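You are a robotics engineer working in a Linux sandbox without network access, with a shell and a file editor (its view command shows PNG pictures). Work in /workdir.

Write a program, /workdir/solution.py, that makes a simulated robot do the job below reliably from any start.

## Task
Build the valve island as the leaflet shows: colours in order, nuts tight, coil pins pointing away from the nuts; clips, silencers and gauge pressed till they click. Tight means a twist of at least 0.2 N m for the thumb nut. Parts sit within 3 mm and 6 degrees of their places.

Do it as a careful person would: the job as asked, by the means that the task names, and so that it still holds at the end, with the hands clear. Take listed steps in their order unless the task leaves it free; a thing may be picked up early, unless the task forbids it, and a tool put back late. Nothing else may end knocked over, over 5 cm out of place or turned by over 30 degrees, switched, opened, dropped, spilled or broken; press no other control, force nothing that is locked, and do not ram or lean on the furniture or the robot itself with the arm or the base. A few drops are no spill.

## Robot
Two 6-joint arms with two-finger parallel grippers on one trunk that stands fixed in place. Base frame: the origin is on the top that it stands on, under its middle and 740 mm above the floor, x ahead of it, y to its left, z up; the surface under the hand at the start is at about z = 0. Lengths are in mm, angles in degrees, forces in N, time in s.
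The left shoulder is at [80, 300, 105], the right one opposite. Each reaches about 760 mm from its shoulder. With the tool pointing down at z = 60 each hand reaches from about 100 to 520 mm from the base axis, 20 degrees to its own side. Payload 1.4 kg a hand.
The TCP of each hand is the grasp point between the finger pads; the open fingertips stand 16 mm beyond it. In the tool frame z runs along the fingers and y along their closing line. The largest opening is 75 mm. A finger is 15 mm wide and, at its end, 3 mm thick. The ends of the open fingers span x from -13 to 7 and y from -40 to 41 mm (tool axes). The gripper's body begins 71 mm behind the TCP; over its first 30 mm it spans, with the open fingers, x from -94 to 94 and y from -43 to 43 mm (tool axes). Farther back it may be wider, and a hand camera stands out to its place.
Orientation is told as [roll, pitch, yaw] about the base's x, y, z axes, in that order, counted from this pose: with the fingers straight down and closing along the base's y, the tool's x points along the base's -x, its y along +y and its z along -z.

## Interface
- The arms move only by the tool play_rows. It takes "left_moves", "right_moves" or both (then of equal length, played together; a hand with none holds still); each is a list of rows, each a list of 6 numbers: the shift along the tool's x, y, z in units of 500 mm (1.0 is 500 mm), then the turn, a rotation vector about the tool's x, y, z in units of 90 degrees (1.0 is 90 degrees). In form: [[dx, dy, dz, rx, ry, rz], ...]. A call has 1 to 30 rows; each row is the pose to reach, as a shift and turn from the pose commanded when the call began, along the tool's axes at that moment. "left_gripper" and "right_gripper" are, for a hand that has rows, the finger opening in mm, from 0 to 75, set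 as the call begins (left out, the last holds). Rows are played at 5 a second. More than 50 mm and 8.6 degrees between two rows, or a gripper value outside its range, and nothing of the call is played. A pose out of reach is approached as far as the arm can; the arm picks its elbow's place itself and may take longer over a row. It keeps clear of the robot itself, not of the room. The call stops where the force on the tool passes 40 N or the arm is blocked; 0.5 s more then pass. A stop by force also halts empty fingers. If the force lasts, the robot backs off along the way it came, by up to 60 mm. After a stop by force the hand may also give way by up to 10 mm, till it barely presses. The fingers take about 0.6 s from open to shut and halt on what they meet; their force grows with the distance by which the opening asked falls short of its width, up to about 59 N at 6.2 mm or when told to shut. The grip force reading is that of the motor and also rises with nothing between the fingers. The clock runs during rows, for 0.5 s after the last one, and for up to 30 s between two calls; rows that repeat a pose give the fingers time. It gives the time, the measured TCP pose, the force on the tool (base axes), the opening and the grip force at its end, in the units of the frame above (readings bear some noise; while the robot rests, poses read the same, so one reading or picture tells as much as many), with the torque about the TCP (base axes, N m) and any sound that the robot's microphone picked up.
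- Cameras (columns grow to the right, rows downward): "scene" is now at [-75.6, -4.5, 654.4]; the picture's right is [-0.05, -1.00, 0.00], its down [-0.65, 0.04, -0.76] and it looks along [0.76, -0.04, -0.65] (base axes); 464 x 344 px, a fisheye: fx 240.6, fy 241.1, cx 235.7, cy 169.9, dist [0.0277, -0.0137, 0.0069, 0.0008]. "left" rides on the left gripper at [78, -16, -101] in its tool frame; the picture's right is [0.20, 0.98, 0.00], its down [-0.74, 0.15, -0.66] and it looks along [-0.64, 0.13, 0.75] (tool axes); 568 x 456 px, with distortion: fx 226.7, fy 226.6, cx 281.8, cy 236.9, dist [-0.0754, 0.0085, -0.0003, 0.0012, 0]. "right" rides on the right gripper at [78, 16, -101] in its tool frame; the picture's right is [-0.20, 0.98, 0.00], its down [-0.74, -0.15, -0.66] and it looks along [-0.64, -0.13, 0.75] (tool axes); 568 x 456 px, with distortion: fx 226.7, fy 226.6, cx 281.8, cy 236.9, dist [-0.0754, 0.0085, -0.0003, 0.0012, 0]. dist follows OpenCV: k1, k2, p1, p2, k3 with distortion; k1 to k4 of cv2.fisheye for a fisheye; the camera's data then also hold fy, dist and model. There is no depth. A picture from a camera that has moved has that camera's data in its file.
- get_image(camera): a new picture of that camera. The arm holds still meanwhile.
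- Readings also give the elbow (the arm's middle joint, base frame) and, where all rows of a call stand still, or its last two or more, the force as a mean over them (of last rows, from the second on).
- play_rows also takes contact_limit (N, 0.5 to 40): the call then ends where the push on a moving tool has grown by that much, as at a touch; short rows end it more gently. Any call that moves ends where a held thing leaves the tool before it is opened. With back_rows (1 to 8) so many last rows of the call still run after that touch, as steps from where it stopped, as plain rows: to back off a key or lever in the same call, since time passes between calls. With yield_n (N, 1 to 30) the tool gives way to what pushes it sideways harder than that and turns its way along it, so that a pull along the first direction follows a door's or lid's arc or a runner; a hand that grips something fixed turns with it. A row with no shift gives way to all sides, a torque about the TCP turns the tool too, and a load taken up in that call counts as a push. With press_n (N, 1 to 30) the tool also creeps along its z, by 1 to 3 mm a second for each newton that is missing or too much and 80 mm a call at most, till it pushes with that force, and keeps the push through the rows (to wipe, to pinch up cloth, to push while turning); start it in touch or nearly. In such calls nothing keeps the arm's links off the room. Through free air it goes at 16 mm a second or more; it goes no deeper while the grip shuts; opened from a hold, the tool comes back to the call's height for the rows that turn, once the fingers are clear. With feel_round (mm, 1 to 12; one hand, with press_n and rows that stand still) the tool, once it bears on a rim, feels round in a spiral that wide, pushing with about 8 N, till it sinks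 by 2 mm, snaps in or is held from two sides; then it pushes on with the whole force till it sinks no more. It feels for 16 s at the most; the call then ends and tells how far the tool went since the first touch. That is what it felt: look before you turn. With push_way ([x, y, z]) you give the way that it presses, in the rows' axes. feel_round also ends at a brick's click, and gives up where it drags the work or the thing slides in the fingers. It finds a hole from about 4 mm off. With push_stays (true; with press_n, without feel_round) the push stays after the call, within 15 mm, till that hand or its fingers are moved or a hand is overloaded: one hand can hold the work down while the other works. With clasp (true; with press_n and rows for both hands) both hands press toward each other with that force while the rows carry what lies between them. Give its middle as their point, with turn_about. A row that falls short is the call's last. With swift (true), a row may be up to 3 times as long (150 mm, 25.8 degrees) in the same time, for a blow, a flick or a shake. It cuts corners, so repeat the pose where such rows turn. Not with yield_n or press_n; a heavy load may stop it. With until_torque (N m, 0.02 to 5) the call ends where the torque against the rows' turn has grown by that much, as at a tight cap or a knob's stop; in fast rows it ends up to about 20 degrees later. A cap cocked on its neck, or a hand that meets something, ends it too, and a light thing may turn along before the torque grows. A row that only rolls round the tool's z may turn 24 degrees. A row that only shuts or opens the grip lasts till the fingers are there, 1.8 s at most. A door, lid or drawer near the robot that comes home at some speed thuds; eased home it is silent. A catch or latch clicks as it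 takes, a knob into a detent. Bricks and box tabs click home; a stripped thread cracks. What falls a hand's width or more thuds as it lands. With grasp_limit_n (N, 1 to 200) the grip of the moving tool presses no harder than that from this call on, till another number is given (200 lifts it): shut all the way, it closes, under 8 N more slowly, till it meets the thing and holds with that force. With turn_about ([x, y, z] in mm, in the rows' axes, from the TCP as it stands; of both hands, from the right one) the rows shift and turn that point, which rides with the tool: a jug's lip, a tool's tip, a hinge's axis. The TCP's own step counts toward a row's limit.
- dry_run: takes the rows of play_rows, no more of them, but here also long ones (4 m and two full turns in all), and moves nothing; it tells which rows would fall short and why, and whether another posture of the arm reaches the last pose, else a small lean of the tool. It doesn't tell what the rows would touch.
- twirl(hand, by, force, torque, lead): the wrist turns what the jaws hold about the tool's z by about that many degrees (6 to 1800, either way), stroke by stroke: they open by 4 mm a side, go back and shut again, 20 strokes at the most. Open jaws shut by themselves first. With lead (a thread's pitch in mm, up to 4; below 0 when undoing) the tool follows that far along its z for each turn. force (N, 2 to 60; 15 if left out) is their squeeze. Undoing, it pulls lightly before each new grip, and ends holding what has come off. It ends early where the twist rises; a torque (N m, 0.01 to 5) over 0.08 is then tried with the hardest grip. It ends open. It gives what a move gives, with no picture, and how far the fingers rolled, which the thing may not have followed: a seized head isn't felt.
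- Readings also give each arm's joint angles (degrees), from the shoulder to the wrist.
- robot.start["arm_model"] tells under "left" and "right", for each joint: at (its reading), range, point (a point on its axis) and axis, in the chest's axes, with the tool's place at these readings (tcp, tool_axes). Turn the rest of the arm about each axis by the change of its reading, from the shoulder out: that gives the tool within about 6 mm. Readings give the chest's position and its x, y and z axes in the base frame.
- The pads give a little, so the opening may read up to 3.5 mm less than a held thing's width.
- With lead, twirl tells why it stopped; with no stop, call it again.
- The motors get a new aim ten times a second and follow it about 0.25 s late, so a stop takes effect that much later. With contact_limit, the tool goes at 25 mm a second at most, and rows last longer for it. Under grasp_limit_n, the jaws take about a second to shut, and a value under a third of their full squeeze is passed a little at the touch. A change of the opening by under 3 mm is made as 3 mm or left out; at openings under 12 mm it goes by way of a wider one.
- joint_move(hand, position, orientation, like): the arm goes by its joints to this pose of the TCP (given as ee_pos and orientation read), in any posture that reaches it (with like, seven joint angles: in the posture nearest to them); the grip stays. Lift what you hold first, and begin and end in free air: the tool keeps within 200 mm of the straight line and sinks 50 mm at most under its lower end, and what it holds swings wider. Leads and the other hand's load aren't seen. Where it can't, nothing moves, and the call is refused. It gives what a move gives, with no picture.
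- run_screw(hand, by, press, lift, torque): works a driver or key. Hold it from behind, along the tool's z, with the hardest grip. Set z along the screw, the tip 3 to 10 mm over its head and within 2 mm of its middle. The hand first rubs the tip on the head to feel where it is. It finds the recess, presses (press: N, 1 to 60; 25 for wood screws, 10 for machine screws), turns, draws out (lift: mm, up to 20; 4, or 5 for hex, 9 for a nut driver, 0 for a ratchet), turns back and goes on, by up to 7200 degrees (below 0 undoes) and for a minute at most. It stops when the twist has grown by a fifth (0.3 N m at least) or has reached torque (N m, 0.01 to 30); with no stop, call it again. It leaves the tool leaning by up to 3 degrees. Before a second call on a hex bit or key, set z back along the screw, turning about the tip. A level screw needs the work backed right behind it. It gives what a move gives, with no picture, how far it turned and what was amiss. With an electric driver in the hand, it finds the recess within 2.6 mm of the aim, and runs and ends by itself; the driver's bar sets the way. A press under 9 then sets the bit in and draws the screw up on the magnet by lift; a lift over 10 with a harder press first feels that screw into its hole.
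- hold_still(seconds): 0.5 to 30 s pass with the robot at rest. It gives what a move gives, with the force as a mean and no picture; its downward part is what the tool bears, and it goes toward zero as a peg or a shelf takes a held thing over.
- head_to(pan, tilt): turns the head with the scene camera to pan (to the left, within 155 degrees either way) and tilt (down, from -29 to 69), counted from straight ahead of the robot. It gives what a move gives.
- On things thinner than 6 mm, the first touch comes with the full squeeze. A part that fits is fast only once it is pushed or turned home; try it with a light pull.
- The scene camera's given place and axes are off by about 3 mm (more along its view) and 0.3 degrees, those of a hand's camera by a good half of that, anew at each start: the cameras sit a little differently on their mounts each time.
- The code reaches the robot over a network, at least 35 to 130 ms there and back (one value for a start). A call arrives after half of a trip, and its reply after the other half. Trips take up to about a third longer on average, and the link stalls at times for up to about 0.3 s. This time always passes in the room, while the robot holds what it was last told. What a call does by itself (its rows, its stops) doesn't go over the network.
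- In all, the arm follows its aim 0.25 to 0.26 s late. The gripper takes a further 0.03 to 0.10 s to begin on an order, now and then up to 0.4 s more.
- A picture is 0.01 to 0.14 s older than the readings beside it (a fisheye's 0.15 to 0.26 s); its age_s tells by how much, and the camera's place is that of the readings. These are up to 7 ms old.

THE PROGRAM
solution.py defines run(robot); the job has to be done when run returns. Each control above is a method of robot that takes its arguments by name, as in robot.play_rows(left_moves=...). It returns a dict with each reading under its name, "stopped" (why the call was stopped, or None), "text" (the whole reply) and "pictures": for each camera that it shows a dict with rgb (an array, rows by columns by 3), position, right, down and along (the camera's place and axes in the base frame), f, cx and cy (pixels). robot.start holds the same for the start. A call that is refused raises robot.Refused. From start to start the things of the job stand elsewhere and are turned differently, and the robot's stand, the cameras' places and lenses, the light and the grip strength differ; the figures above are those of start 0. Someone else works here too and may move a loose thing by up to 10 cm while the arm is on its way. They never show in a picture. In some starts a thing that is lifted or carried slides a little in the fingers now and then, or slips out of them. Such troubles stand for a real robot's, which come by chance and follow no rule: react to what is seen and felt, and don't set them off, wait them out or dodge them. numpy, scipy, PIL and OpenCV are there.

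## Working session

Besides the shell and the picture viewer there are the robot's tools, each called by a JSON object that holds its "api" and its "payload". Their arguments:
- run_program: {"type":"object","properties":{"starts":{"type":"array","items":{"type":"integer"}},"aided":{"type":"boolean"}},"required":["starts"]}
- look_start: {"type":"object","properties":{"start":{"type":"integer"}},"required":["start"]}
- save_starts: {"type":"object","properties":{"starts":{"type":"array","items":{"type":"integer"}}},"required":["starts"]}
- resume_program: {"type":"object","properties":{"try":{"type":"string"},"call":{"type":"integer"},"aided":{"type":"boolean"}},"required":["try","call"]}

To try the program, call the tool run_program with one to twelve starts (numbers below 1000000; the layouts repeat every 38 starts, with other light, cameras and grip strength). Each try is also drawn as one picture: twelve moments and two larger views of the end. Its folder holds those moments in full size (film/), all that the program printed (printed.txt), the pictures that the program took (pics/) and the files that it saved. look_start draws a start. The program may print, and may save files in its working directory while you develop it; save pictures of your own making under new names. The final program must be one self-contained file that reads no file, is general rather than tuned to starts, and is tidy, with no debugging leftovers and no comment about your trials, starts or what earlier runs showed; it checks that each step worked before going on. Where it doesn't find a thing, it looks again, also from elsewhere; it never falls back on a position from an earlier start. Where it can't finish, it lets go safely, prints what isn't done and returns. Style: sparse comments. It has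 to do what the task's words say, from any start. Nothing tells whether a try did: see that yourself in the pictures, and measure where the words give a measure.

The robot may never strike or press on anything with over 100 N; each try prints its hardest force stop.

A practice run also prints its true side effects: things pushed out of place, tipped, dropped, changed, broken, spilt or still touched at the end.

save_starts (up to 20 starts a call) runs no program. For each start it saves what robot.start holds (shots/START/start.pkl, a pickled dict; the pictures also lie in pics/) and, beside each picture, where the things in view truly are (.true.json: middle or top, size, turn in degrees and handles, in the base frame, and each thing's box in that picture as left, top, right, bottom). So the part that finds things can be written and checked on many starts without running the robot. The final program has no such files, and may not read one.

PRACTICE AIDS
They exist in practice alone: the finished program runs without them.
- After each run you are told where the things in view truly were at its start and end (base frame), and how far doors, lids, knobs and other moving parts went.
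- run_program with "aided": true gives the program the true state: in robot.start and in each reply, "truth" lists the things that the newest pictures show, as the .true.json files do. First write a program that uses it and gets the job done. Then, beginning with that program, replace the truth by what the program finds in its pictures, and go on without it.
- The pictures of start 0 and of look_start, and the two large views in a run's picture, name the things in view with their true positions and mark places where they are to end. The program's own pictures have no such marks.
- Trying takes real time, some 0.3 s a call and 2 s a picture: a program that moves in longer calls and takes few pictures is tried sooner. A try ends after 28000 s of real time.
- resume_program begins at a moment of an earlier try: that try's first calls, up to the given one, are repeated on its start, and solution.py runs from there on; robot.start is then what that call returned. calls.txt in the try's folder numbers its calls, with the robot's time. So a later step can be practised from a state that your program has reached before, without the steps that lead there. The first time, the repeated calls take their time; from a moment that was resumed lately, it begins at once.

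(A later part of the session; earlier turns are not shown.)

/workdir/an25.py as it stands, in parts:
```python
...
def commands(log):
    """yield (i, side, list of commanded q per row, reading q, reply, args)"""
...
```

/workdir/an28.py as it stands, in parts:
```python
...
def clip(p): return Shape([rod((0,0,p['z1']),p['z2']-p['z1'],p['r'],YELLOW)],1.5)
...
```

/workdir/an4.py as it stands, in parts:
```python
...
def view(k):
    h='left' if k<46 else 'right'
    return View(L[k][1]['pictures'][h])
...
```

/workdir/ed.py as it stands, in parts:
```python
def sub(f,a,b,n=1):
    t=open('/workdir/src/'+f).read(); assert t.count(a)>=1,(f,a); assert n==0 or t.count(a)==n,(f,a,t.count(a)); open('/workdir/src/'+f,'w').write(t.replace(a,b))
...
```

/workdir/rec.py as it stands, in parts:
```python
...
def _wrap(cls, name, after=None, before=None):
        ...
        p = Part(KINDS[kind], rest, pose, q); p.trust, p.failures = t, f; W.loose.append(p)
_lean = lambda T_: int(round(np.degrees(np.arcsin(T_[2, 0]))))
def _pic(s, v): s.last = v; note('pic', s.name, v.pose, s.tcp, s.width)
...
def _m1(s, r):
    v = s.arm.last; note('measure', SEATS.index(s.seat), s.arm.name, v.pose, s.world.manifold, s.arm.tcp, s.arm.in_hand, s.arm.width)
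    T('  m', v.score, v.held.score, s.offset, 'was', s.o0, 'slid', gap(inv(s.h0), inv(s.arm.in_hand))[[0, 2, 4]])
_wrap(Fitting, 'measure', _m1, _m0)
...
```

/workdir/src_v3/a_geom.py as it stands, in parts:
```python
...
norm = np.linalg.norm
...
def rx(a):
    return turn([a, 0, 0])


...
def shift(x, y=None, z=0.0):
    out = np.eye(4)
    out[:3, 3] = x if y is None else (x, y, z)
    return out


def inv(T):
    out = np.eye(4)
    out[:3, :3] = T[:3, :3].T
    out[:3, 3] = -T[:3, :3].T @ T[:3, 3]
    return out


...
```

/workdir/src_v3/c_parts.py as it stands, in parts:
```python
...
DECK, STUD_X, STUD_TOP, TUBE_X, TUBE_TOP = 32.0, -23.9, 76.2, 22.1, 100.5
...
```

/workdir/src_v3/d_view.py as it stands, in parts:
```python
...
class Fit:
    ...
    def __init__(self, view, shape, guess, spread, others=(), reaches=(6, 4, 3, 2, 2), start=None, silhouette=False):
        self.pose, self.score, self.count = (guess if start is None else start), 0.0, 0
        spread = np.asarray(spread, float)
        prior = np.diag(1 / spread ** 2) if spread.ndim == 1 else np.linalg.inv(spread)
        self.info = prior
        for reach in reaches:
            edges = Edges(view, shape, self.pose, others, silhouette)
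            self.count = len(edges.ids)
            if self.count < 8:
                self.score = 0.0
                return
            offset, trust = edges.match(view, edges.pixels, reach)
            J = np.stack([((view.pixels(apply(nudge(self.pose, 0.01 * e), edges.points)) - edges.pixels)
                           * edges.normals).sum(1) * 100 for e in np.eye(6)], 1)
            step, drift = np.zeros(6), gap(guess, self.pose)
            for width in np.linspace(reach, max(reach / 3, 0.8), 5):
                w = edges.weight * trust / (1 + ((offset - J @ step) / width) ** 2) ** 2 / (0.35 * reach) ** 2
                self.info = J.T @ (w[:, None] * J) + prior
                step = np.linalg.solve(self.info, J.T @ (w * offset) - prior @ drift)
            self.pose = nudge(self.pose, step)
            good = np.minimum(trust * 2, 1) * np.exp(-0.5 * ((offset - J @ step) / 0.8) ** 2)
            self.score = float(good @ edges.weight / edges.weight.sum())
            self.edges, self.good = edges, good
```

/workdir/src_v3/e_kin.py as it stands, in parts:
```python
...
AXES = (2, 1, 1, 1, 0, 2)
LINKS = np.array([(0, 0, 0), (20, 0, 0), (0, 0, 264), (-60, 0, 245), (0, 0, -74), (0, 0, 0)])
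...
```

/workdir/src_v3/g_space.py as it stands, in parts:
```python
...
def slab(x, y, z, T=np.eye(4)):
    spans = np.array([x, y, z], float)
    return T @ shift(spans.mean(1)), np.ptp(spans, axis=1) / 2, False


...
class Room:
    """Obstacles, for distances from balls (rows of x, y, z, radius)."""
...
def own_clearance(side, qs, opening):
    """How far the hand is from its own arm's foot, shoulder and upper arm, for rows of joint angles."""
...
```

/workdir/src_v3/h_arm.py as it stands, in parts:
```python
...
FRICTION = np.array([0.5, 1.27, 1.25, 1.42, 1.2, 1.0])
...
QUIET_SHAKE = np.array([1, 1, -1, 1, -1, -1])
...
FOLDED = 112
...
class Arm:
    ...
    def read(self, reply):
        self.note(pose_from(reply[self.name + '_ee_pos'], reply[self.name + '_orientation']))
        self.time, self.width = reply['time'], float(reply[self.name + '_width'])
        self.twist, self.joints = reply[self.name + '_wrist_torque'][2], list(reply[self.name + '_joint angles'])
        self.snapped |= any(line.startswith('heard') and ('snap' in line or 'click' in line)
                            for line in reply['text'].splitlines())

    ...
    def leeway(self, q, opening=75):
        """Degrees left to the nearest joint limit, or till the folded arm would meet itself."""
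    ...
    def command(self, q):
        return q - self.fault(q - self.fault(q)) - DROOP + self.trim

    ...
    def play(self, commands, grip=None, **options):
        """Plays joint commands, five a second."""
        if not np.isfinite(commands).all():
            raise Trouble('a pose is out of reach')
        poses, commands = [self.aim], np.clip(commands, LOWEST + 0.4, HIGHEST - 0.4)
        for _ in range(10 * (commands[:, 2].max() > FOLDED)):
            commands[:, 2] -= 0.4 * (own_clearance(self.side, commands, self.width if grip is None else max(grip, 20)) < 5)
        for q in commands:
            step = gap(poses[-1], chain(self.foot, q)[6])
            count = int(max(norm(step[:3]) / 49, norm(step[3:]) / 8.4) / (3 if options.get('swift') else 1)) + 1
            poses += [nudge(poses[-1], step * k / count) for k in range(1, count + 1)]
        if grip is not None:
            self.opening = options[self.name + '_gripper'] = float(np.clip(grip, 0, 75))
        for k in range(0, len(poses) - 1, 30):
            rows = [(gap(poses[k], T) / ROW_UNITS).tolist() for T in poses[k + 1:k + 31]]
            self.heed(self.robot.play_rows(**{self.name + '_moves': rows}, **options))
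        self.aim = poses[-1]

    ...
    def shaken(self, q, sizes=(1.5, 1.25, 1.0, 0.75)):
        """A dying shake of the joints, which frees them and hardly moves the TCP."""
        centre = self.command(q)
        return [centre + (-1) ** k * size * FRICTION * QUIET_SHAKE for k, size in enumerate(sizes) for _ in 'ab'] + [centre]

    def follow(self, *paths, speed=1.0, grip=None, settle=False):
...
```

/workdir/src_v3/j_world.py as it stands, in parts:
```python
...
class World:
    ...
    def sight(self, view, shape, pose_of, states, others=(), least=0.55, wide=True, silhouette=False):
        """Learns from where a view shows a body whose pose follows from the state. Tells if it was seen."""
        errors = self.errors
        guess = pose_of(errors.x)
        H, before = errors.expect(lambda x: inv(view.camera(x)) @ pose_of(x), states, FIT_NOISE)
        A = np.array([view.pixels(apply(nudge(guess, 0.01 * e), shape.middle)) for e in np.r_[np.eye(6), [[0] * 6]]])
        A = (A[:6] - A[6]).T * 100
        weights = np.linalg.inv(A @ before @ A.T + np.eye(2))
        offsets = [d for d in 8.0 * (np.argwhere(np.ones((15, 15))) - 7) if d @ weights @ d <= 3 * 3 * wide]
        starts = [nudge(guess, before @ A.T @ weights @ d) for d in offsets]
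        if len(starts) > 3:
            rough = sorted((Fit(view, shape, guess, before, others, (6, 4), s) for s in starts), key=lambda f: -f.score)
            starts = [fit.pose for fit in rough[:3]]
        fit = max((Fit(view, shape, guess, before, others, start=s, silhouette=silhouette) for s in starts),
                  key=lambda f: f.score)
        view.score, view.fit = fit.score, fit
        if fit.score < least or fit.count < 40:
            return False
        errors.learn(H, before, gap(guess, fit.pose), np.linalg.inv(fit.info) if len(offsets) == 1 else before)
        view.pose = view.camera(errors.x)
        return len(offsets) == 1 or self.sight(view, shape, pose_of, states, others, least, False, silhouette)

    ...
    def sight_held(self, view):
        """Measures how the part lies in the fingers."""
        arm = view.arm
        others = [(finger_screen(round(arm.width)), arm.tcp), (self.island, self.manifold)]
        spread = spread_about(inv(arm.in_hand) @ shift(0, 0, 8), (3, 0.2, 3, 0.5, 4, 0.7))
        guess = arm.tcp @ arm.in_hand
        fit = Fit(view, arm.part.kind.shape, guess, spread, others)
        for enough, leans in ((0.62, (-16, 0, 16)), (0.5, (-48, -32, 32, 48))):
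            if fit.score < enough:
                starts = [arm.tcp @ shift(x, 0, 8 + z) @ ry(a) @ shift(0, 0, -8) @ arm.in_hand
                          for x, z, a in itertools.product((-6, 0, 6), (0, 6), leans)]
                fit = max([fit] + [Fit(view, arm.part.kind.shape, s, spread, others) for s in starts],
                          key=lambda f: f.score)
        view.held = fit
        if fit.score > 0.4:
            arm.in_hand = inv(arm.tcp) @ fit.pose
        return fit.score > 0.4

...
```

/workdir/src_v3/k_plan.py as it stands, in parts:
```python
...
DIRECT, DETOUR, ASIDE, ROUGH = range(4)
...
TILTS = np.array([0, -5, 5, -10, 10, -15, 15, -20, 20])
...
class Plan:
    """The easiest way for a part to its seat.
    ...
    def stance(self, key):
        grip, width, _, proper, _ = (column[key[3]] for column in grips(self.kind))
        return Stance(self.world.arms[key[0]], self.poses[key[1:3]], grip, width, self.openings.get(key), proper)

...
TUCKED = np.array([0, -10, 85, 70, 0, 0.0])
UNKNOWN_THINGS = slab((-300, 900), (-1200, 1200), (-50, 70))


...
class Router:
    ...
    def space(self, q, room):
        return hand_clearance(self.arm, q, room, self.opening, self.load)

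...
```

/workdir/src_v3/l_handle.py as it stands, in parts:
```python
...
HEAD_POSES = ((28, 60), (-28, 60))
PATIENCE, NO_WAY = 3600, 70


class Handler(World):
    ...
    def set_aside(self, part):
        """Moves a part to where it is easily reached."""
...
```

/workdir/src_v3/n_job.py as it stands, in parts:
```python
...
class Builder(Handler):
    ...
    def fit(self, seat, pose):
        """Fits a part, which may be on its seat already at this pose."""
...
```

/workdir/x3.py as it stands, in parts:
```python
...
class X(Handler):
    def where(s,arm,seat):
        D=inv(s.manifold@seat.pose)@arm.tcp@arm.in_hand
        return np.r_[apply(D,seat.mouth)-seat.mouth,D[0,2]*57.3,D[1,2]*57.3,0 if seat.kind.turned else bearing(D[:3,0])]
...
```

```bash
cd /workdir && PYTHONPATH=. python - <<'E'
from ed import *
sub('j_world.py',"        view.score, view.fit = fit.score, fit\n","")
sub('j_world.py',"        view.held = fit\n","")
sub('d_view.py',"            self.edges, self.good = edges, good\n","")
t=open('rec.py').read()
t=t.replace("_lean = lambda","""_FITS = []
_wrap(Fit, '__init__', lambda s, r, *a, **k: (_FITS.append(s.score), _FITS.__delitem__(slice(0, -400))))
def _s0(s, *a, **k): del _FITS[:]
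_wrap(World, 'sight', lambda s, r, v, *a, **k: setattr(v, 'score', max(_FITS[-3:], default=0.)), _s0)
_wrap(World, 'sight_held', lambda s, r, v: setattr(v, 'held', max(_FITS, default=0.)), _s0)
_lean = lambda""",1).replace("v.held.score","v.held")
open('rec.py','w').write(t)
E
python build.py; python lint.py; awk 'length>120{print FILENAME": "FNR": "length}' src/*.py; cat src/a_geom.py | head -30; cat build.py
```

```text
2369 lines
unused local depth in _block_edges
unused local pair in _block_edges
unused local side in finger_piece
unused local width in finger_piece
unused local levels in finger_piece
unused local width in fingers
unused local rib in fingers
unused local plate in fingers
unused local width in finger_screen
unused local levels in finger_screen
unused local view in find_leaflet
unused local manifold in find_leaflet
unused local spread in find_leaflet
unused local thick in finger_skin
unused local width in hand_balls
unused local skin in hand_balls
unused local margin in hand_balls
unused local opening in own_clearance
unused local width in arm_screens
unused local centres in weight_torques
unused local masses in weight_torques
unused local at in paced
unused local speed in follow
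unused local rest in rolled
unused local body in rolled
unused local frame in fallen
unused local middle in fallen
unused local amounts in explain
unused local without in solids
unused local wide in sight
unused local weights in sight
unused local taken in take_stock
unused local k in grips
unused local point in spun
unused local centre in spun
unused local other in __init__
unused local worth in shoves
unused local inward in ways_up
unused local least in climb
unused local distance in lookouts
unused local spot in set_aside
unused local axes in put_away
unused local force in feel
unused local mouth in feel
unused local rock in lower
unused local height in go_back
unused local height in turn
unused local force in turn
unused globals []
never read []
never set ['Refused', 'default_rng', 'get_image', 'head_to', 'hold_still', 'joint_move', 'normal', 'play_rows', 'start', 'suppress']
long lines [1181, 1451, 1663, 1921, 1959]
src/c_parts.py: 66: 121
src/d_view.py: 103: 121
src/g_space.py: 118: 122
src/h_arm.py: 172: 123
src/h_arm.py: 216: 124
src/i_detect.py: 135: 122
src/i_detect.py: 154: 127
src/k_plan.py: 31: 126
src/k_plan.py: 213: 122
src/k_plan.py: 243: 128
src/l_handle.py: 86: 122
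src/l_handle.py: 212: 126
src/l_handle.py: 250: 126
"""Builds the valve island: valves, thumb nuts, coils, clips, silencers, gauge."""
import contextlib
import functools
import itertools

import cv2
import numpy as np
from scipy.spatial.transform import Rotation

# ---------------------------------------------------------------- frames (mm, degrees)

EX, EY, EZ = np.eye(3)
norm = np.linalg.norm


def turn(vector):
    out = np.eye(4)
    out[:3, :3] = cv2.Rodrigues(np.radians(np.asarray(vector, float)))[0]
    return out


def turn_of(T):
    return Rotation.from_matrix(T[:3, :3]).as_rotvec(degrees=True)


def rx(a):
    return turn([a, 0, 0])


def ry(a):
import sys,glob
args=sys.argv[1:]
files=sorted(glob.glob('/workdir/src/[a-z]_*.py'))
text=''.join(open(f).read() for f in files)
for a in args: text+='\n\n'+open(a).read()
compile(text,'solution.py','exec')
open('/workdir/solution.py','w').write(text); print(len(text.splitlines()),'lines')
```

```bash
cd /workdir && awk 'length>120{print FILENAME": "FNR": "$0}' src/*.py; cat src/b_shape.py | sed -n 1,132p; cat src/f_bench.py src/g_space.py
```

```text
src/c_parts.py: 66:         self.name, self.shape, self.paint, self.turned, self.usual, self.holds = name, shape, paint, turned, usual, holds
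src/d_view.py: 103:         self.weight = np.where(self.sure, 1.0, 0.4) * np.clip(norm(along[keep], axis=1) * 10 * shape.spacing / 3, 0.1, 1)
src/g_space.py: 118:         spots = spots @ Rotation.from_rotvec(np.outer(-qs[:, k], np.eye(3)[AXES[k]]), degrees=True).as_matrix() + LINKS[k]
src/h_arm.py: 172:             commands[:, 2] -= 0.4 * (own_clearance(self.side, commands, self.width if grip is None else max(grip, 20)) < 5)
src/h_arm.py: 216:         return [centre + (-1) ** k * size * FRICTION * QUIET_SHAKE for k, size in enumerate(sizes) for _ in 'ab'] + [centre]
src/i_detect.py: 135:         """A grid of points round a centre, square to the view: its pixels, its paints' gains, and the template's view."""
src/i_detect.py: 154:                 wedged = [(shift(0, 0, -5) @ middle @ rx(a) @ inv(middle) @ pose, 12) for a in (-40, 40) if level == DECK + 30]
src/k_plan.py: 31:     alike = [[numbers.get((rank, flip, wrap(lean + tilt)), k) for tilt in TILTS] for (rank, flip, lean), k in numbers.items()]
src/k_plan.py: 213:         self.low, self.high = Room(solids + [slab((-300, 900), (-1200, 1200), (-50, 0))]), Room(solids + [UNKNOWN_THINGS])
src/k_plan.py: 243:             options = [p for p in path[-1] + steps if self.arm.leeway(p, self.opening) > 0 and self.space(p, self.low) >= least]
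src/l_handle.py: 86:         for along, yaw, lean in ((40, 0, -20), (-60, 55, -35), (-20, -55, -5), (80, -20, -45), (0, 25, -10), (0, 0, -30)):
src/l_handle.py: 212:                     if Plan(self, part, last, DETOUR, gone).pick or not Plan(self, part, last, ROUGH, gone, last.island).pick:
src/l_handle.py: 250:         if not max(stance.width - 4.5 - 12 * loose, 4) < arm.width < min(stance.width + 2.5 + 20 * loose, stance.opening - 2):
# ---------------------------------------------------------------- solids

MAT, STEEL, DARK, RED, BLUE, GREEN, YELLOW, BRASS, WHITE, MIRROR, HOLE = range(11)
PAINT = np.array([(110, 160, 125), (195, 195, 190), (45, 45, 45), (195, 50, 45), (45, 100, 190), (30, 120, 62),
                  (225, 175, 25), (165, 130, 45), (225, 222, 212), (125, 140, 125), (15, 15, 15)], float)
FACES = [(0, 2, 6, 4), (1, 5, 7, 3), (0, 4, 5, 1), (2, 3, 7, 6), (0, 1, 3, 2), (4, 6, 7, 5)]


def block(corners, paint, side=None, lines=True):
    return dict(corners=np.array(corners, float), paint=paint, side=paint if side is None else side, lines=lines)


def box(x, y, z, paint, side=None, lines=True):
    return block(list(itertools.product(x, y, z)), paint, side, lines)


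def rod(foot, length, radius, paint, axis=EZ, lines=True):
    return dict(foot=np.array(foot, float), length=length, radius=radius, axis=np.array(axis, float), paint=paint,
                lines=lines)


def placed(T, s):
    if 'corners' in s:
        return dict(s, corners=apply(T, s['corners']))
    return dict(s, foot=apply(T, s['foot']), axis=T[:3, :3] @ s['axis'])


class Shape:
    """Blocks and rods; very thin ones stand for labels and holes."""

    def __init__(self, solids, spacing=2.5):
        self.solids, self.spacing = solids, spacing
        self.blocks = [s for s in solids if 'corners' in s]
        self.rods = [s for s in solids if 'foot' in s]
        rims = [self._block_edges(s) for s in self.blocks] + [self._rod_edges(s) for s in self.rods]
        self.rims = np.concatenate([r for r, s in zip(rims, self.blocks + self.rods) if s['lines']] or rims)
        for s, rim in zip(self.blocks + self.rods, rims):
            s['spots'] = rim[:, 0]
        spots = np.concatenate(rims)[:, 0]
        self.low, self.high = spots.min(0), spots.max(0)
        self.middle = (self.low + self.high) / 2
        self.radius = norm(spots - self.middle, axis=1).max()

    def _steps(self, length, least=1):
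        n = max(least, int(length / self.spacing + 0.437))
        return (np.arange(n) + 0.5) / n

    def _block_edges(self, s):
        c = s['corners']
        normals = unit(np.array([np.cross(c[f[2]] - c[f[0]], c[f[3]] - c[f[1]]) for f in FACES]))
        centres = c[np.array(FACES)].mean(1)
        normals *= np.sign(((centres - c.mean(0)) * normals).sum(1))[:, None]
        s['normals'], s['offsets'] = normals, (centres * normals).sum(1)
        depth = s['offsets'] - normals @ c.mean(0)
        flat = [k for k in range(6) if depth[k] < 0.2]
        outer = max(flat, key=lambda k: s['offsets'][k] if k > 1 else k) if flat else None
        out = []
        for i, j in itertools.combinations(range(6), 2):
            ends = sorted(set(FACES[i]) & set(FACES[j]))
            if len(ends) == 2 and (outer is None or outer in (i, j)):
                a, b = c[ends]
                pair = normals[[i, j]] if outer is None else normals[[outer, outer]]
                out += [(a + t * (b - a), unit(b - a), *pair) for t in self._steps(norm(b - a))]
        return np.array(out)

    def _rod_edges(self, s):
        w = s['axis']
        u = unit(np.cross(w, [0.3, 0.5, 0.7]))
        a = 2 * np.pi * self._steps(2 * np.pi * s['radius'], 12)[:, None]
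        out, along = np.cos(a) * u + np.sin(a) * np.cross(w, u), np.cos(a) * np.cross(w, u) - np.sin(a) * u
        up, ring = np.tile(w, (len(a), 1)), s['foot'] + s['radius'] * out
        if s['length'] < 0.4:
            return np.stack([ring + s['length'] * w, along, up, up], 1)
        return np.concatenate([np.stack([ring + s['length'] * w, along, up, out], 1),
                               np.stack([ring, along, -up, out], 1)])

    def outline(self, eye):
        """Points and tangents of all edges and rod contours, and which of them face the eye."""
        r = self.rims
        facing = (np.einsum('nkj,nj->nk', r[:, 2:], unit(eye - r[:, 0])) > 0.05).any(1)
        points, tangents, shown = [r[:, 0]], [r[:, 1]], [facing]
        for s in self.rods:
            if s['lines'] and s['length'] >= 2:
                w, d = s['axis'], eye - s['foot']
                d = d - (d @ w) * w
                k = min(s['radius'] / (norm(d) + 1e-9), 1.0)
                line = s['foot'] + s['length'] * self._steps(s['length'])[:, None] * w
                for side in (-1, 1):
                    points.append(line + s['radius'] * (k * unit(d) + side * np.sqrt(1 - k * k) * np.cross(w, unit(d))))
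                    tangents.append(np.tile(w, (len(line), 1)))
                    shown.append(np.full(len(line), k < 0.5))
        return np.concatenate(points), np.concatenate(tangents), np.concatenate(shown)

    def cast(self, eye, rays):
        """Distance along each unit ray to the first solid, and the paint there."""
        depth, paint = np.full(len(rays), np.inf), np.zeros(len(rays), int)
        to = self.middle - eye
        close = np.flatnonzero(to @ to - np.maximum(rays @ to, 0) ** 2 < (self.radius + 1) ** 2)
        if not len(close):
            return depth, paint
        rays, best, colour = rays[close], depth[close], paint[close]
        for s in self.blocks:
            slope = rays @ s['normals'].T + 1e-12
            t = (s['offsets'] - s['normals'] @ eye) / slope
            entry = np.where(slope < 0, t, -np.inf)
            near = entry.max(1)
            hit = (near < np.where(slope > 0, t, np.inf).min(1)) & (near > 0) & (near < best)
            best[hit], colour[hit] = near[hit], np.where(entry[hit].argmax(1) == 1, s['paint'], s['side'])
        for s in self.rods:
            o = eye - s['foot']
            oz, dz = o @ s['axis'], rays @ s['axis'] + 1e-12
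            a, b = 1 - dz * dz + 1e-12, rays @ o - oz * dz
            square = b * b - a * (o @ o - oz * oz - s['radius'] ** 2)
            root = np.sqrt(np.maximum(square, 0))
            t0, t1 = -oz / dz, (s['length'] - oz) / dz
            near = np.maximum((-b - root) / a, np.minimum(t0, t1))
            hit = (square > 0) & (near < np.minimum((-b + root) / a, np.maximum(t0, t1))) & (near > 0) & (near < best)
            best[hit], colour[hit] = near[hit], s['paint']
        depth[close], paint[close] = best, colour
        return depth, paint


def cast(bodies, eye, rays):
    """First hit among (shape, pose) pairs: distance, paint and index of the body."""
    depth, paint, index = np.full(len(rays), np.inf), np.zeros(len(rays), int), np.full(len(rays), -1)
    for k, (shape, pose) in enumerate(bodies):
        d, p = shape.cast(apply(inv(pose), eye), rays @ pose[:3, :3])
        hit = d < depth
        depth[hit], paint[hit], index[hit] = d[hit], p[hit], k
    return depth, paint, index




# ---------------------------------------------------------------- the bench

CELL, PLAN_X, PLAN_Y = 3.0, np.arange(-150, 800, 3.0), np.arange(-950, 950, 3.0)
SPOTS = np.array(list(itertools.product(range(-25, 700, 25), range(-900, 901, 25), [0.0])))


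def plan_view(view, z):
    """The picture as seen from above at height z (rows along x), and where it has data."""
    points = np.stack([*np.meshgrid(PLAN_X, PLAN_Y, indexing='ij'), np.full((len(PLAN_X), len(PLAN_Y)), z)], -1)
    pixels = view.pixels(points)
    return sample(view.rgb, pixels), view.inside(pixels)


def guess_poses(view, shape, z, yaws, count=3):
    """Likely poses of a shape that lies flat, from its look at height z."""
    plan = tone(plan_view(view, z)[0]).astype(np.float32)
    half = int(shape.radius / CELL) + 8
    grid = (np.stack(np.mgrid[-half:half + 1, -half:half + 1], -1) * CELL).reshape(-1, 2)
    eye = np.array([0, 0, 1e4])
    paint = shape.cast(eye, unit(np.c_[grid, np.full(len(grid), z)] - eye))[1].reshape(2 * half + 1, -1)
    look = tone(PAINT[np.where(paint == MIRROR, STEEL, paint)]).astype(np.float32)
    plan = cv2.copyMakeBorder(plan, half, half, half, half, cv2.BORDER_REPLICATE)
    found = []
    for yaw in yaws:
        turned = cv2.warpAffine(look, cv2.getRotationMatrix2D((half, half), float(yaw), 1), look.shape[:2],
                                borderMode=cv2.BORDER_REPLICATE)
        rows, columns = (np.flatnonzero((norm(turned - turned[0, 0], axis=2) > 0.05).any(k)) for k in (1, 0))
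        a, b = max(rows[0] - 8, 0), max(columns[0] - 8, 0)
        match = cv2.matchTemplate(plan[a:plan.shape[0] - a, b:plan.shape[1] - b],
                                  turned[a:len(turned) - a, b:len(turned) - b], cv2.TM_CCOEFF_NORMED)
        for _ in range(count):
            _, score, _, (j, i) = cv2.minMaxLoc(match)
            found.append((score, shift(PLAN_X[i], PLAN_Y[j]) @ rz(yaw)))
            cv2.circle(match, (j, i), 8, -1, -1)
    return [pose for _, pose in sorted(found, key=lambda f: -f[0])[:2 * count]]


def find_manifold(view):
    fits = [Fit(view, MANIFOLD, pose, [15, 15, 1, 0.1, 0.1, 5], reaches=(4, 3, 2, 1.5, 1.5))
            for pose in guess_poses(view, MANIFOLD, DECK, range(-30, 31, 5))]
    return max(fits, key=lambda fit: fit.score)


def mat_colour(view):
    """The mat's colour: the commonest green in the picture."""
    tones = tone(view.rgb[view.blind == 0])
    green = (tones[:, 1] < -0.12) & (tones[:, 2] < -0.03) & (tones[:, 0] > 2.2)
    return np.median(view.rgb[view.blind == 0][green], 0) if green.sum() > 500 else PAINT[MAT]


def find_mat(views):
    """The mat's bounds along x and y."""
    mat = 0
    for view in views:
        plan, known = plan_view(view, 0.0)
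        mat = mat + known * (norm((tone(plan) - tone(mat_colour(view)))[..., 1:], axis=2) < 0.13)
    mat = cv2.morphologyEx((mat > 0).astype(np.uint8), cv2.MORPH_OPEN, np.ones((5, 5)))
    rows, columns = (np.flatnonzero(mat.sum(k) > 40) for k in (1, 0))
    return np.array([PLAN_X[rows[[0, -1]]], PLAN_Y[columns[[0, -1]]]])


def find_leaflet(view, manifold):
    spread = spread_about(inv(LEAFLET_LEAN), (25, 25, 1, 0.3, 0.7, 3))
    fits = [Fit(view, LEAFLET, manifold @ shift(x, y, 4) @ LEAFLET_LEAN, spread, reaches=(6, 4, 3, 2))
            for x in (150, 180) for y in range(-120, 121, 30)]
    return max(fits, key=lambda fit: fit.score)


def find_rail(view):
    fits = [Fit(view, RAIL, pose @ shift(0, y), [12, 12, 1, 0.1, 0.1, 5], reaches=(3, 2, 1.5))
            for pose in guess_poses(view, RAIL, 19.0, range(-10, 11, 5)) for y in (-16, 0, 16)]
    return max(fits, key=lambda fit: fit.score)


# ---------------------------------------------------------------- clearances


def hull(shape, pose):
    """A shape's solids as rows of (frame, half sizes, is round)."""
    out = []
    for s in shape.blocks:
        low, high = s['corners'].min(0), s['corners'].max(0)
        if (high - low).min() > 0.5:
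            out.append(slab(*zip(low, high), pose))
    for s in shape.rods:
        if s['length'] > 0.5:
            out.append(post(*apply(pose, [s['foot'], s['foot'] + s['axis'] * s['length']]), s['radius']))
    return out


def slab(x, y, z, T=np.eye(4)):
    spans = np.array([x, y, z], float)
    return T @ shift(spans.mean(1)), np.ptp(spans, axis=1) / 2, False


def post(a, b, radius):
    a, b = np.array([a, b], float)
    return shift((a + b) / 2) @ swing(EZ, b - a), np.array([radius, radius, norm(b - a) / 2]), True


def outside(beyond):
    """The distance from a box, given how far a point is beyond its faces along each axis."""
    return np.sqrt((np.maximum(beyond, 0) ** 2).sum(-1)) + np.minimum(beyond.max(-1), 0)


class Room:
    """Obstacles, for distances from balls (rows of x, y, z, radius)."""

    def __init__(self, solids):
        self.frames, self.half, self.round = (np.array(column) for column in zip(*solids))

    def distances(self, points, which=slice(None)):
        frames, half = self.frames[which], self.half[which]
        local = np.abs((points[None] - frames[:, None, :3, 3]) @ frames[:, :3, :3])
        rods = self.round[which]
        local[rods, :, 0], local[rods, :, 1] = np.hypot(local[rods, :, 0], local[rods, :, 1]), 0
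        return outside(local - half[:, None])

    def clearance(self, groups, enough=15.0):
        least = enough
        for balls in groups:
            middle = balls[:, :3].mean(0)
            reach = (norm(balls[:, :3] - middle, axis=1) + balls[:, 3]).max()
            near = np.flatnonzero(self.distances(middle[None])[:, 0] < reach + least)
            if len(near):
                least = min(least, (self.distances(balls[:, :3], near) - balls[:, 3]).min())
        return least


def moved(T, balls):
    return np.c_[apply(T, balls[:, :3]), balls[:, 3]]


def beads(a, b, radius):
    count = int(norm(np.subtract(b, a)) / (0.7 * radius)) + 2
    return np.c_[np.linspace(a, b, count), np.full(count, radius)]


def finger_skin(levels, step):
    """Points on a finger of the +y side, shut."""
    out = []
    for z in levels:
        back = np.interp(z, (-64, -34, TIP), (-92, -48, -6.6))
        thick = np.interp(z, (-54.5, -12.3, TIP), (25.2, 7.6, 2.85))
        xs = np.linspace(back, 6.3, int((6.3 - back) / step) + 2)
        out += [(x, y, z, 0) for x in xs for y in np.linspace(0, thick, int(thick / step / 1.5) + 2)]
    return np.array(out)


SKINS = finger_skin(np.linspace(TIP, -20, 10), 4.0), finger_skin(np.linspace(-26, -70, 7), 8.0)
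PALM = np.concatenate([beads((x, -30, -86), (x, 30, -86), 18) for x in (-80, -56, -32, -8)])


@functools.lru_cache(maxsize=64)
def hand_balls(side, width):
    """Fingertips, finger roots, and the body with its camera, in the tool's axes and with a margin."""
    groups = [np.concatenate([(skin + [0, width / 2, 0, margin]) * [1, s, 1, 1] for s in (-1, 1)])
              for skin, margin in zip(SKINS, (0, 1.5))]
    camera = (84, -17 * side, -108)
    body = [PALM, beads((-44, 0, -125), (-44, 0, -166), 42), beads((0, 0, -125), camera, 14), [(*camera, 24)]]
    return groups + [np.concatenate(body) + [0, 0, 0, 4]]


def arm_balls(frames):
    elbow, wrist, hand = (frames[k][:3, 3] for k in (2, 3, 4))
    bend = apply(frames[2], (-60, 0, 20))
    return np.concatenate([beads(elbow, bend, 56), beads(bend, wrist, 42), beads(wrist, hand, 46),
                           beads(apply(frames[3], (35, 0, -30)), apply(frames[4], (45, 0, 0)), 38)])


def arm_solids(frames):
    foot = frames[0][:3, 3]
    return [slab((-46, 46), (-118, 118), (-105, -18), shift(foot)), post(foot - 50 * EZ, foot + 50 * EZ, 72),
            post(frames[1][:3, 3], apply(frames[1], (0, 0, 320)), 55),
            post(*apply(frames[2], [(-45, 0, -50), (-60, 0, 290)]), 58),
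            slab((-135, 110), (-65, 65), (-270, 15), frames[6])]


OWN_BODY = (((0, 0, -105), (36, 109, 78), 0), ((4, 0, 0), (19, 8, 5), 45), ((20, 0, 150), (25, 30, 150), 5))


def own_clearance(side, qs, opening):
    """How far the hand is from its own arm's foot, shoulder and upper arm, for rows of joint angles."""
    halves = [(x, y + opening / 2, z, 0) for x, y, z in ((6, 7.5, 0), (-7, 7.5, 0), (6, 26.5, -60), (-50, 26.5, -55))]
    halves = np.array(halves + [(-80, 46, -86, 15), (-20, 46, -86, 15)])
    balls = np.r_[halves, halves * (1, -1, 1, 1), [(90, -20, -128, 5), (66, -15, -112, 10), (-44, 0, -125, 38)]]
    qs, spots = qs * (side, 1, 1, 1, side, side) - (0, 0, 0, 180, 0, 0), apply(TOOL, balls[:, :3])
    gaps = []
    for k in range(5, -1, -1):
        spots = spots @ Rotation.from_rotvec(np.outer(-qs[:, k], np.eye(3)[AXES[k]]), degrees=True).as_matrix() + LINKS[k]
        for middle, half, rounding in OWN_BODY[k:k + 1]:
            gaps.append(outside(np.abs(spots - middle) - half) - rounding - balls[:, 3])
    return np.min(gaps, (0, 2))


def arm_screens(side, frames, width):
    """Bodies that stand for an arm in pictures taken from elsewhere."""
    ends = [(apply(frames[1], (0, 0, -20)), apply(frames[1], (0, 0, 310)), 46),
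            (*apply(frames[2], [(0, 0, -45), (-60, 0, 70)]), 60), (*apply(frames[2], [(-60, 0, 0), (-60, 0, 290)]), 44),
            (apply(frames[3], (20, 0, 40)), apply(frames[4], (20, 0, -20)), 70),
            (*apply(frames[6], [(-44, 0, -160), (-44, 0, -62)]), 72),
            (*apply(frames[6], [(-10, 0, -108), (112, -20 * side, -104)]), 30)]
    links = Shape([rod(a, norm(b - a), radius, DARK, unit(b - a)) for a, b, radius in ends], 60)
    return [(links, np.eye(4))] + [(finger_screen(round(width + d)), frames[6] @ shift(0, 0, 4)) for d in (-12, 0, 12)]
```

```bash
cd /workdir && PYTHONPATH=. python - <<'E'
from ed import *
sub('c_parts.py',"""        self.name, self.shape, self.paint, self.turned, self.usual, self.holds = name, shape, paint, turned, usual, holds
        self.rests = []
""","""        self.name, self.shape, self.paint, self.turned = name, shape, paint, turned
        self.usual, self.holds, self.rests = usual, holds, []
""")
sub('d_view.py',"""        self.weight = np.where(self.sure, 1.0, 0.4) * np.clip(norm(along[keep], axis=1) * 10 * shape.spacing / 3, 0.1, 1)
""","""        apart = norm(along[keep], axis=1) * 10 * shape.spacing
        self.weight = np.where(self.sure, 1.0, 0.4) * np.clip(apart / 3, 0.1, 1)
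""")
sub('g_space.py',"""        spots = spots @ Rotation.from_rotvec(np.outer(-qs[:, k], np.eye(3)[AXES[k]]), degrees=True).as_matrix() + LINKS[k]
""","""        turns = Rotation.from_rotvec(np.outer(-qs[:, k], np.eye(3)[AXES[k]]), degrees=True)
        spots = spots @ turns.as_matrix() + LINKS[k]
""")
sub('h_arm.py',"""        for _ in range(10 * (commands[:, 2].max() > FOLDED)):
            commands[:, 2] -= 0.4 * (own_clearance(self.side, commands, self.width if grip is None else max(grip, 20)) < 5)
""","""        opening = self.width if grip is None else max(grip, 20)
        for _ in range(10 * (commands[:, 2].max() > FOLDED)):
            commands[:, 2] -= 0.4 * (own_clearance(self.side, commands, opening) < 5)
""")
sub('h_arm.py',"""        centre = self.command(q)
        return [centre + (-1) ** k * size * FRICTION * QUIET_SHAKE for k, size in enumerate(sizes) for _ in 'ab'] + [centre]
""","""        centre, swings = self.command(q), np.repeat([(-1) ** k * size for k, size in enumerate(sizes)], 2)
        return [centre + size * FRICTION * QUIET_SHAKE for size in swings] + [centre]
""")
sub('i_detect.py','''"""A grid of points round a centre, square to the view: its pixels, its paints' gains, and the template's view."""''','''"""A grid round a centre, square to the view: its points, pixels and paints' gains, and how it is seen."""''')
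sub('i_detect.py',"""                wedged = [(shift(0, 0, -5) @ middle @ rx(a) @ inv(middle) @ pose, 12) for a in (-40, 40) if level == DECK + 30]
""","""                wedged = [(shift(0, 0, -5) @ middle @ rx(a) @ inv(middle) @ pose, 12)
                          for a in (-40, 40) if level == DECK + 30]
""")
sub('k_plan.py',"""for tilt in TILTS] for (rank, flip, lean), k in numbers.items()]""","""for tilt in TILTS]
             for (rank, flip, lean), k in numbers.items()]""")
sub('k_plan.py',"""        self.low, self.high = Room(solids + [slab((-300, 900), (-1200, 1200), (-50, 0))]), Room(solids + [UNKNOWN_THINGS])
""","""        self.low, self.high = Room(solids + [BENCH]), Room(solids + [UNKNOWN_THINGS])
""")
sub('k_plan.py',"""UNKNOWN_THINGS = slab((-300, 900), (-1200, 1200), (-50, 70))
""","""BENCH, UNKNOWN_THINGS = (slab((-300, 900), (-1200, 1200), (-50, top)) for top in (0, 70))
""")
sub('k_plan.py',"""            options = [p for p in path[-1] + steps if self.arm.leeway(p, self.opening) > 0 and self.space(p, self.low) >= least]
""","""            options = [p for p in path[-1] + steps
                       if self.arm.leeway(p, self.opening) > 0 and self.space(p, self.low) >= least]
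""")
sub('l_handle.py',"""        for along, yaw, lean in ((40, 0, -20), (-60, 55, -35), (-20, -55, -5), (80, -20, -45), (0, 25, -10), (0, 0, -30)):
""","""        for along, yaw, lean in LESSONS:
""")
sub('l_handle.py',"""PATIENCE, NO_WAY = 3600, 70
""","""LESSONS = ((40, 0, -20), (-60, 55, -35), (-20, -55, -5), (80, -20, -45), (0, 25, -10), (0, 0, -30))
PATIENCE, NO_WAY = 3600, 70
""")
sub('l_handle.py',"""                    if Plan(self, part, last, DETOUR, gone).pick or not Plan(self, part, last, ROUGH, gone, last.island).pick:
                        self.set_aside(part)
""","""                    easy_now = Plan(self, part, last, DETOUR, gone).pick
                    if easy_now or not Plan(self, part, last, ROUGH, gone, last.island).pick:
                        self.set_aside(part)
""")
sub('l_handle.py',"""        if not max(stance.width - 4.5 - 12 * loose, 4) < arm.width < min(stance.width + 2.5 + 20 * loose, stance.opening - 2):
""","""        widest = min(stance.width + 2.5 + 20 * loose, stance.opening - 2)
        if not max(stance.width - 4.5 - 12 * loose, 4) < arm.width < widest:
""")
E
python build.py; python lint.py | grep -v "unused local"; (timeout 280 python an20.py 12 2>&1 | tail -5) ; (timeout 250 python an55.py 39 129 2>&1 | tail -5); python build.py rec.py
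```

```text
2378 lines
unused globals []
never read []
never set ['Refused', 'default_rng', 'get_image', 'head_to', 'hold_still', 'joint_move', 'normal', 'play_rows', 'start', 'suppress']
long lines []
12 29s 2:l0W10+r-10 15:r19ROUGH[4.-355.]+r-10
ok  39 n 37 M [ 348. -143.] 15 clip r0 [   5. -342.] yaw 33 d [292.   7. 431. 509.] r 70 |r15ROUGH[5.-342.]+r-10 3s
ok  129 n 21 M [ 351. -136.] 11 black coil r0 [ 127. -320.] yaw -132 d [158.  10. 301. 385.] r 70 |SHOVE!30,52(4s)r30W44+r-10 6s
2476 lines
```

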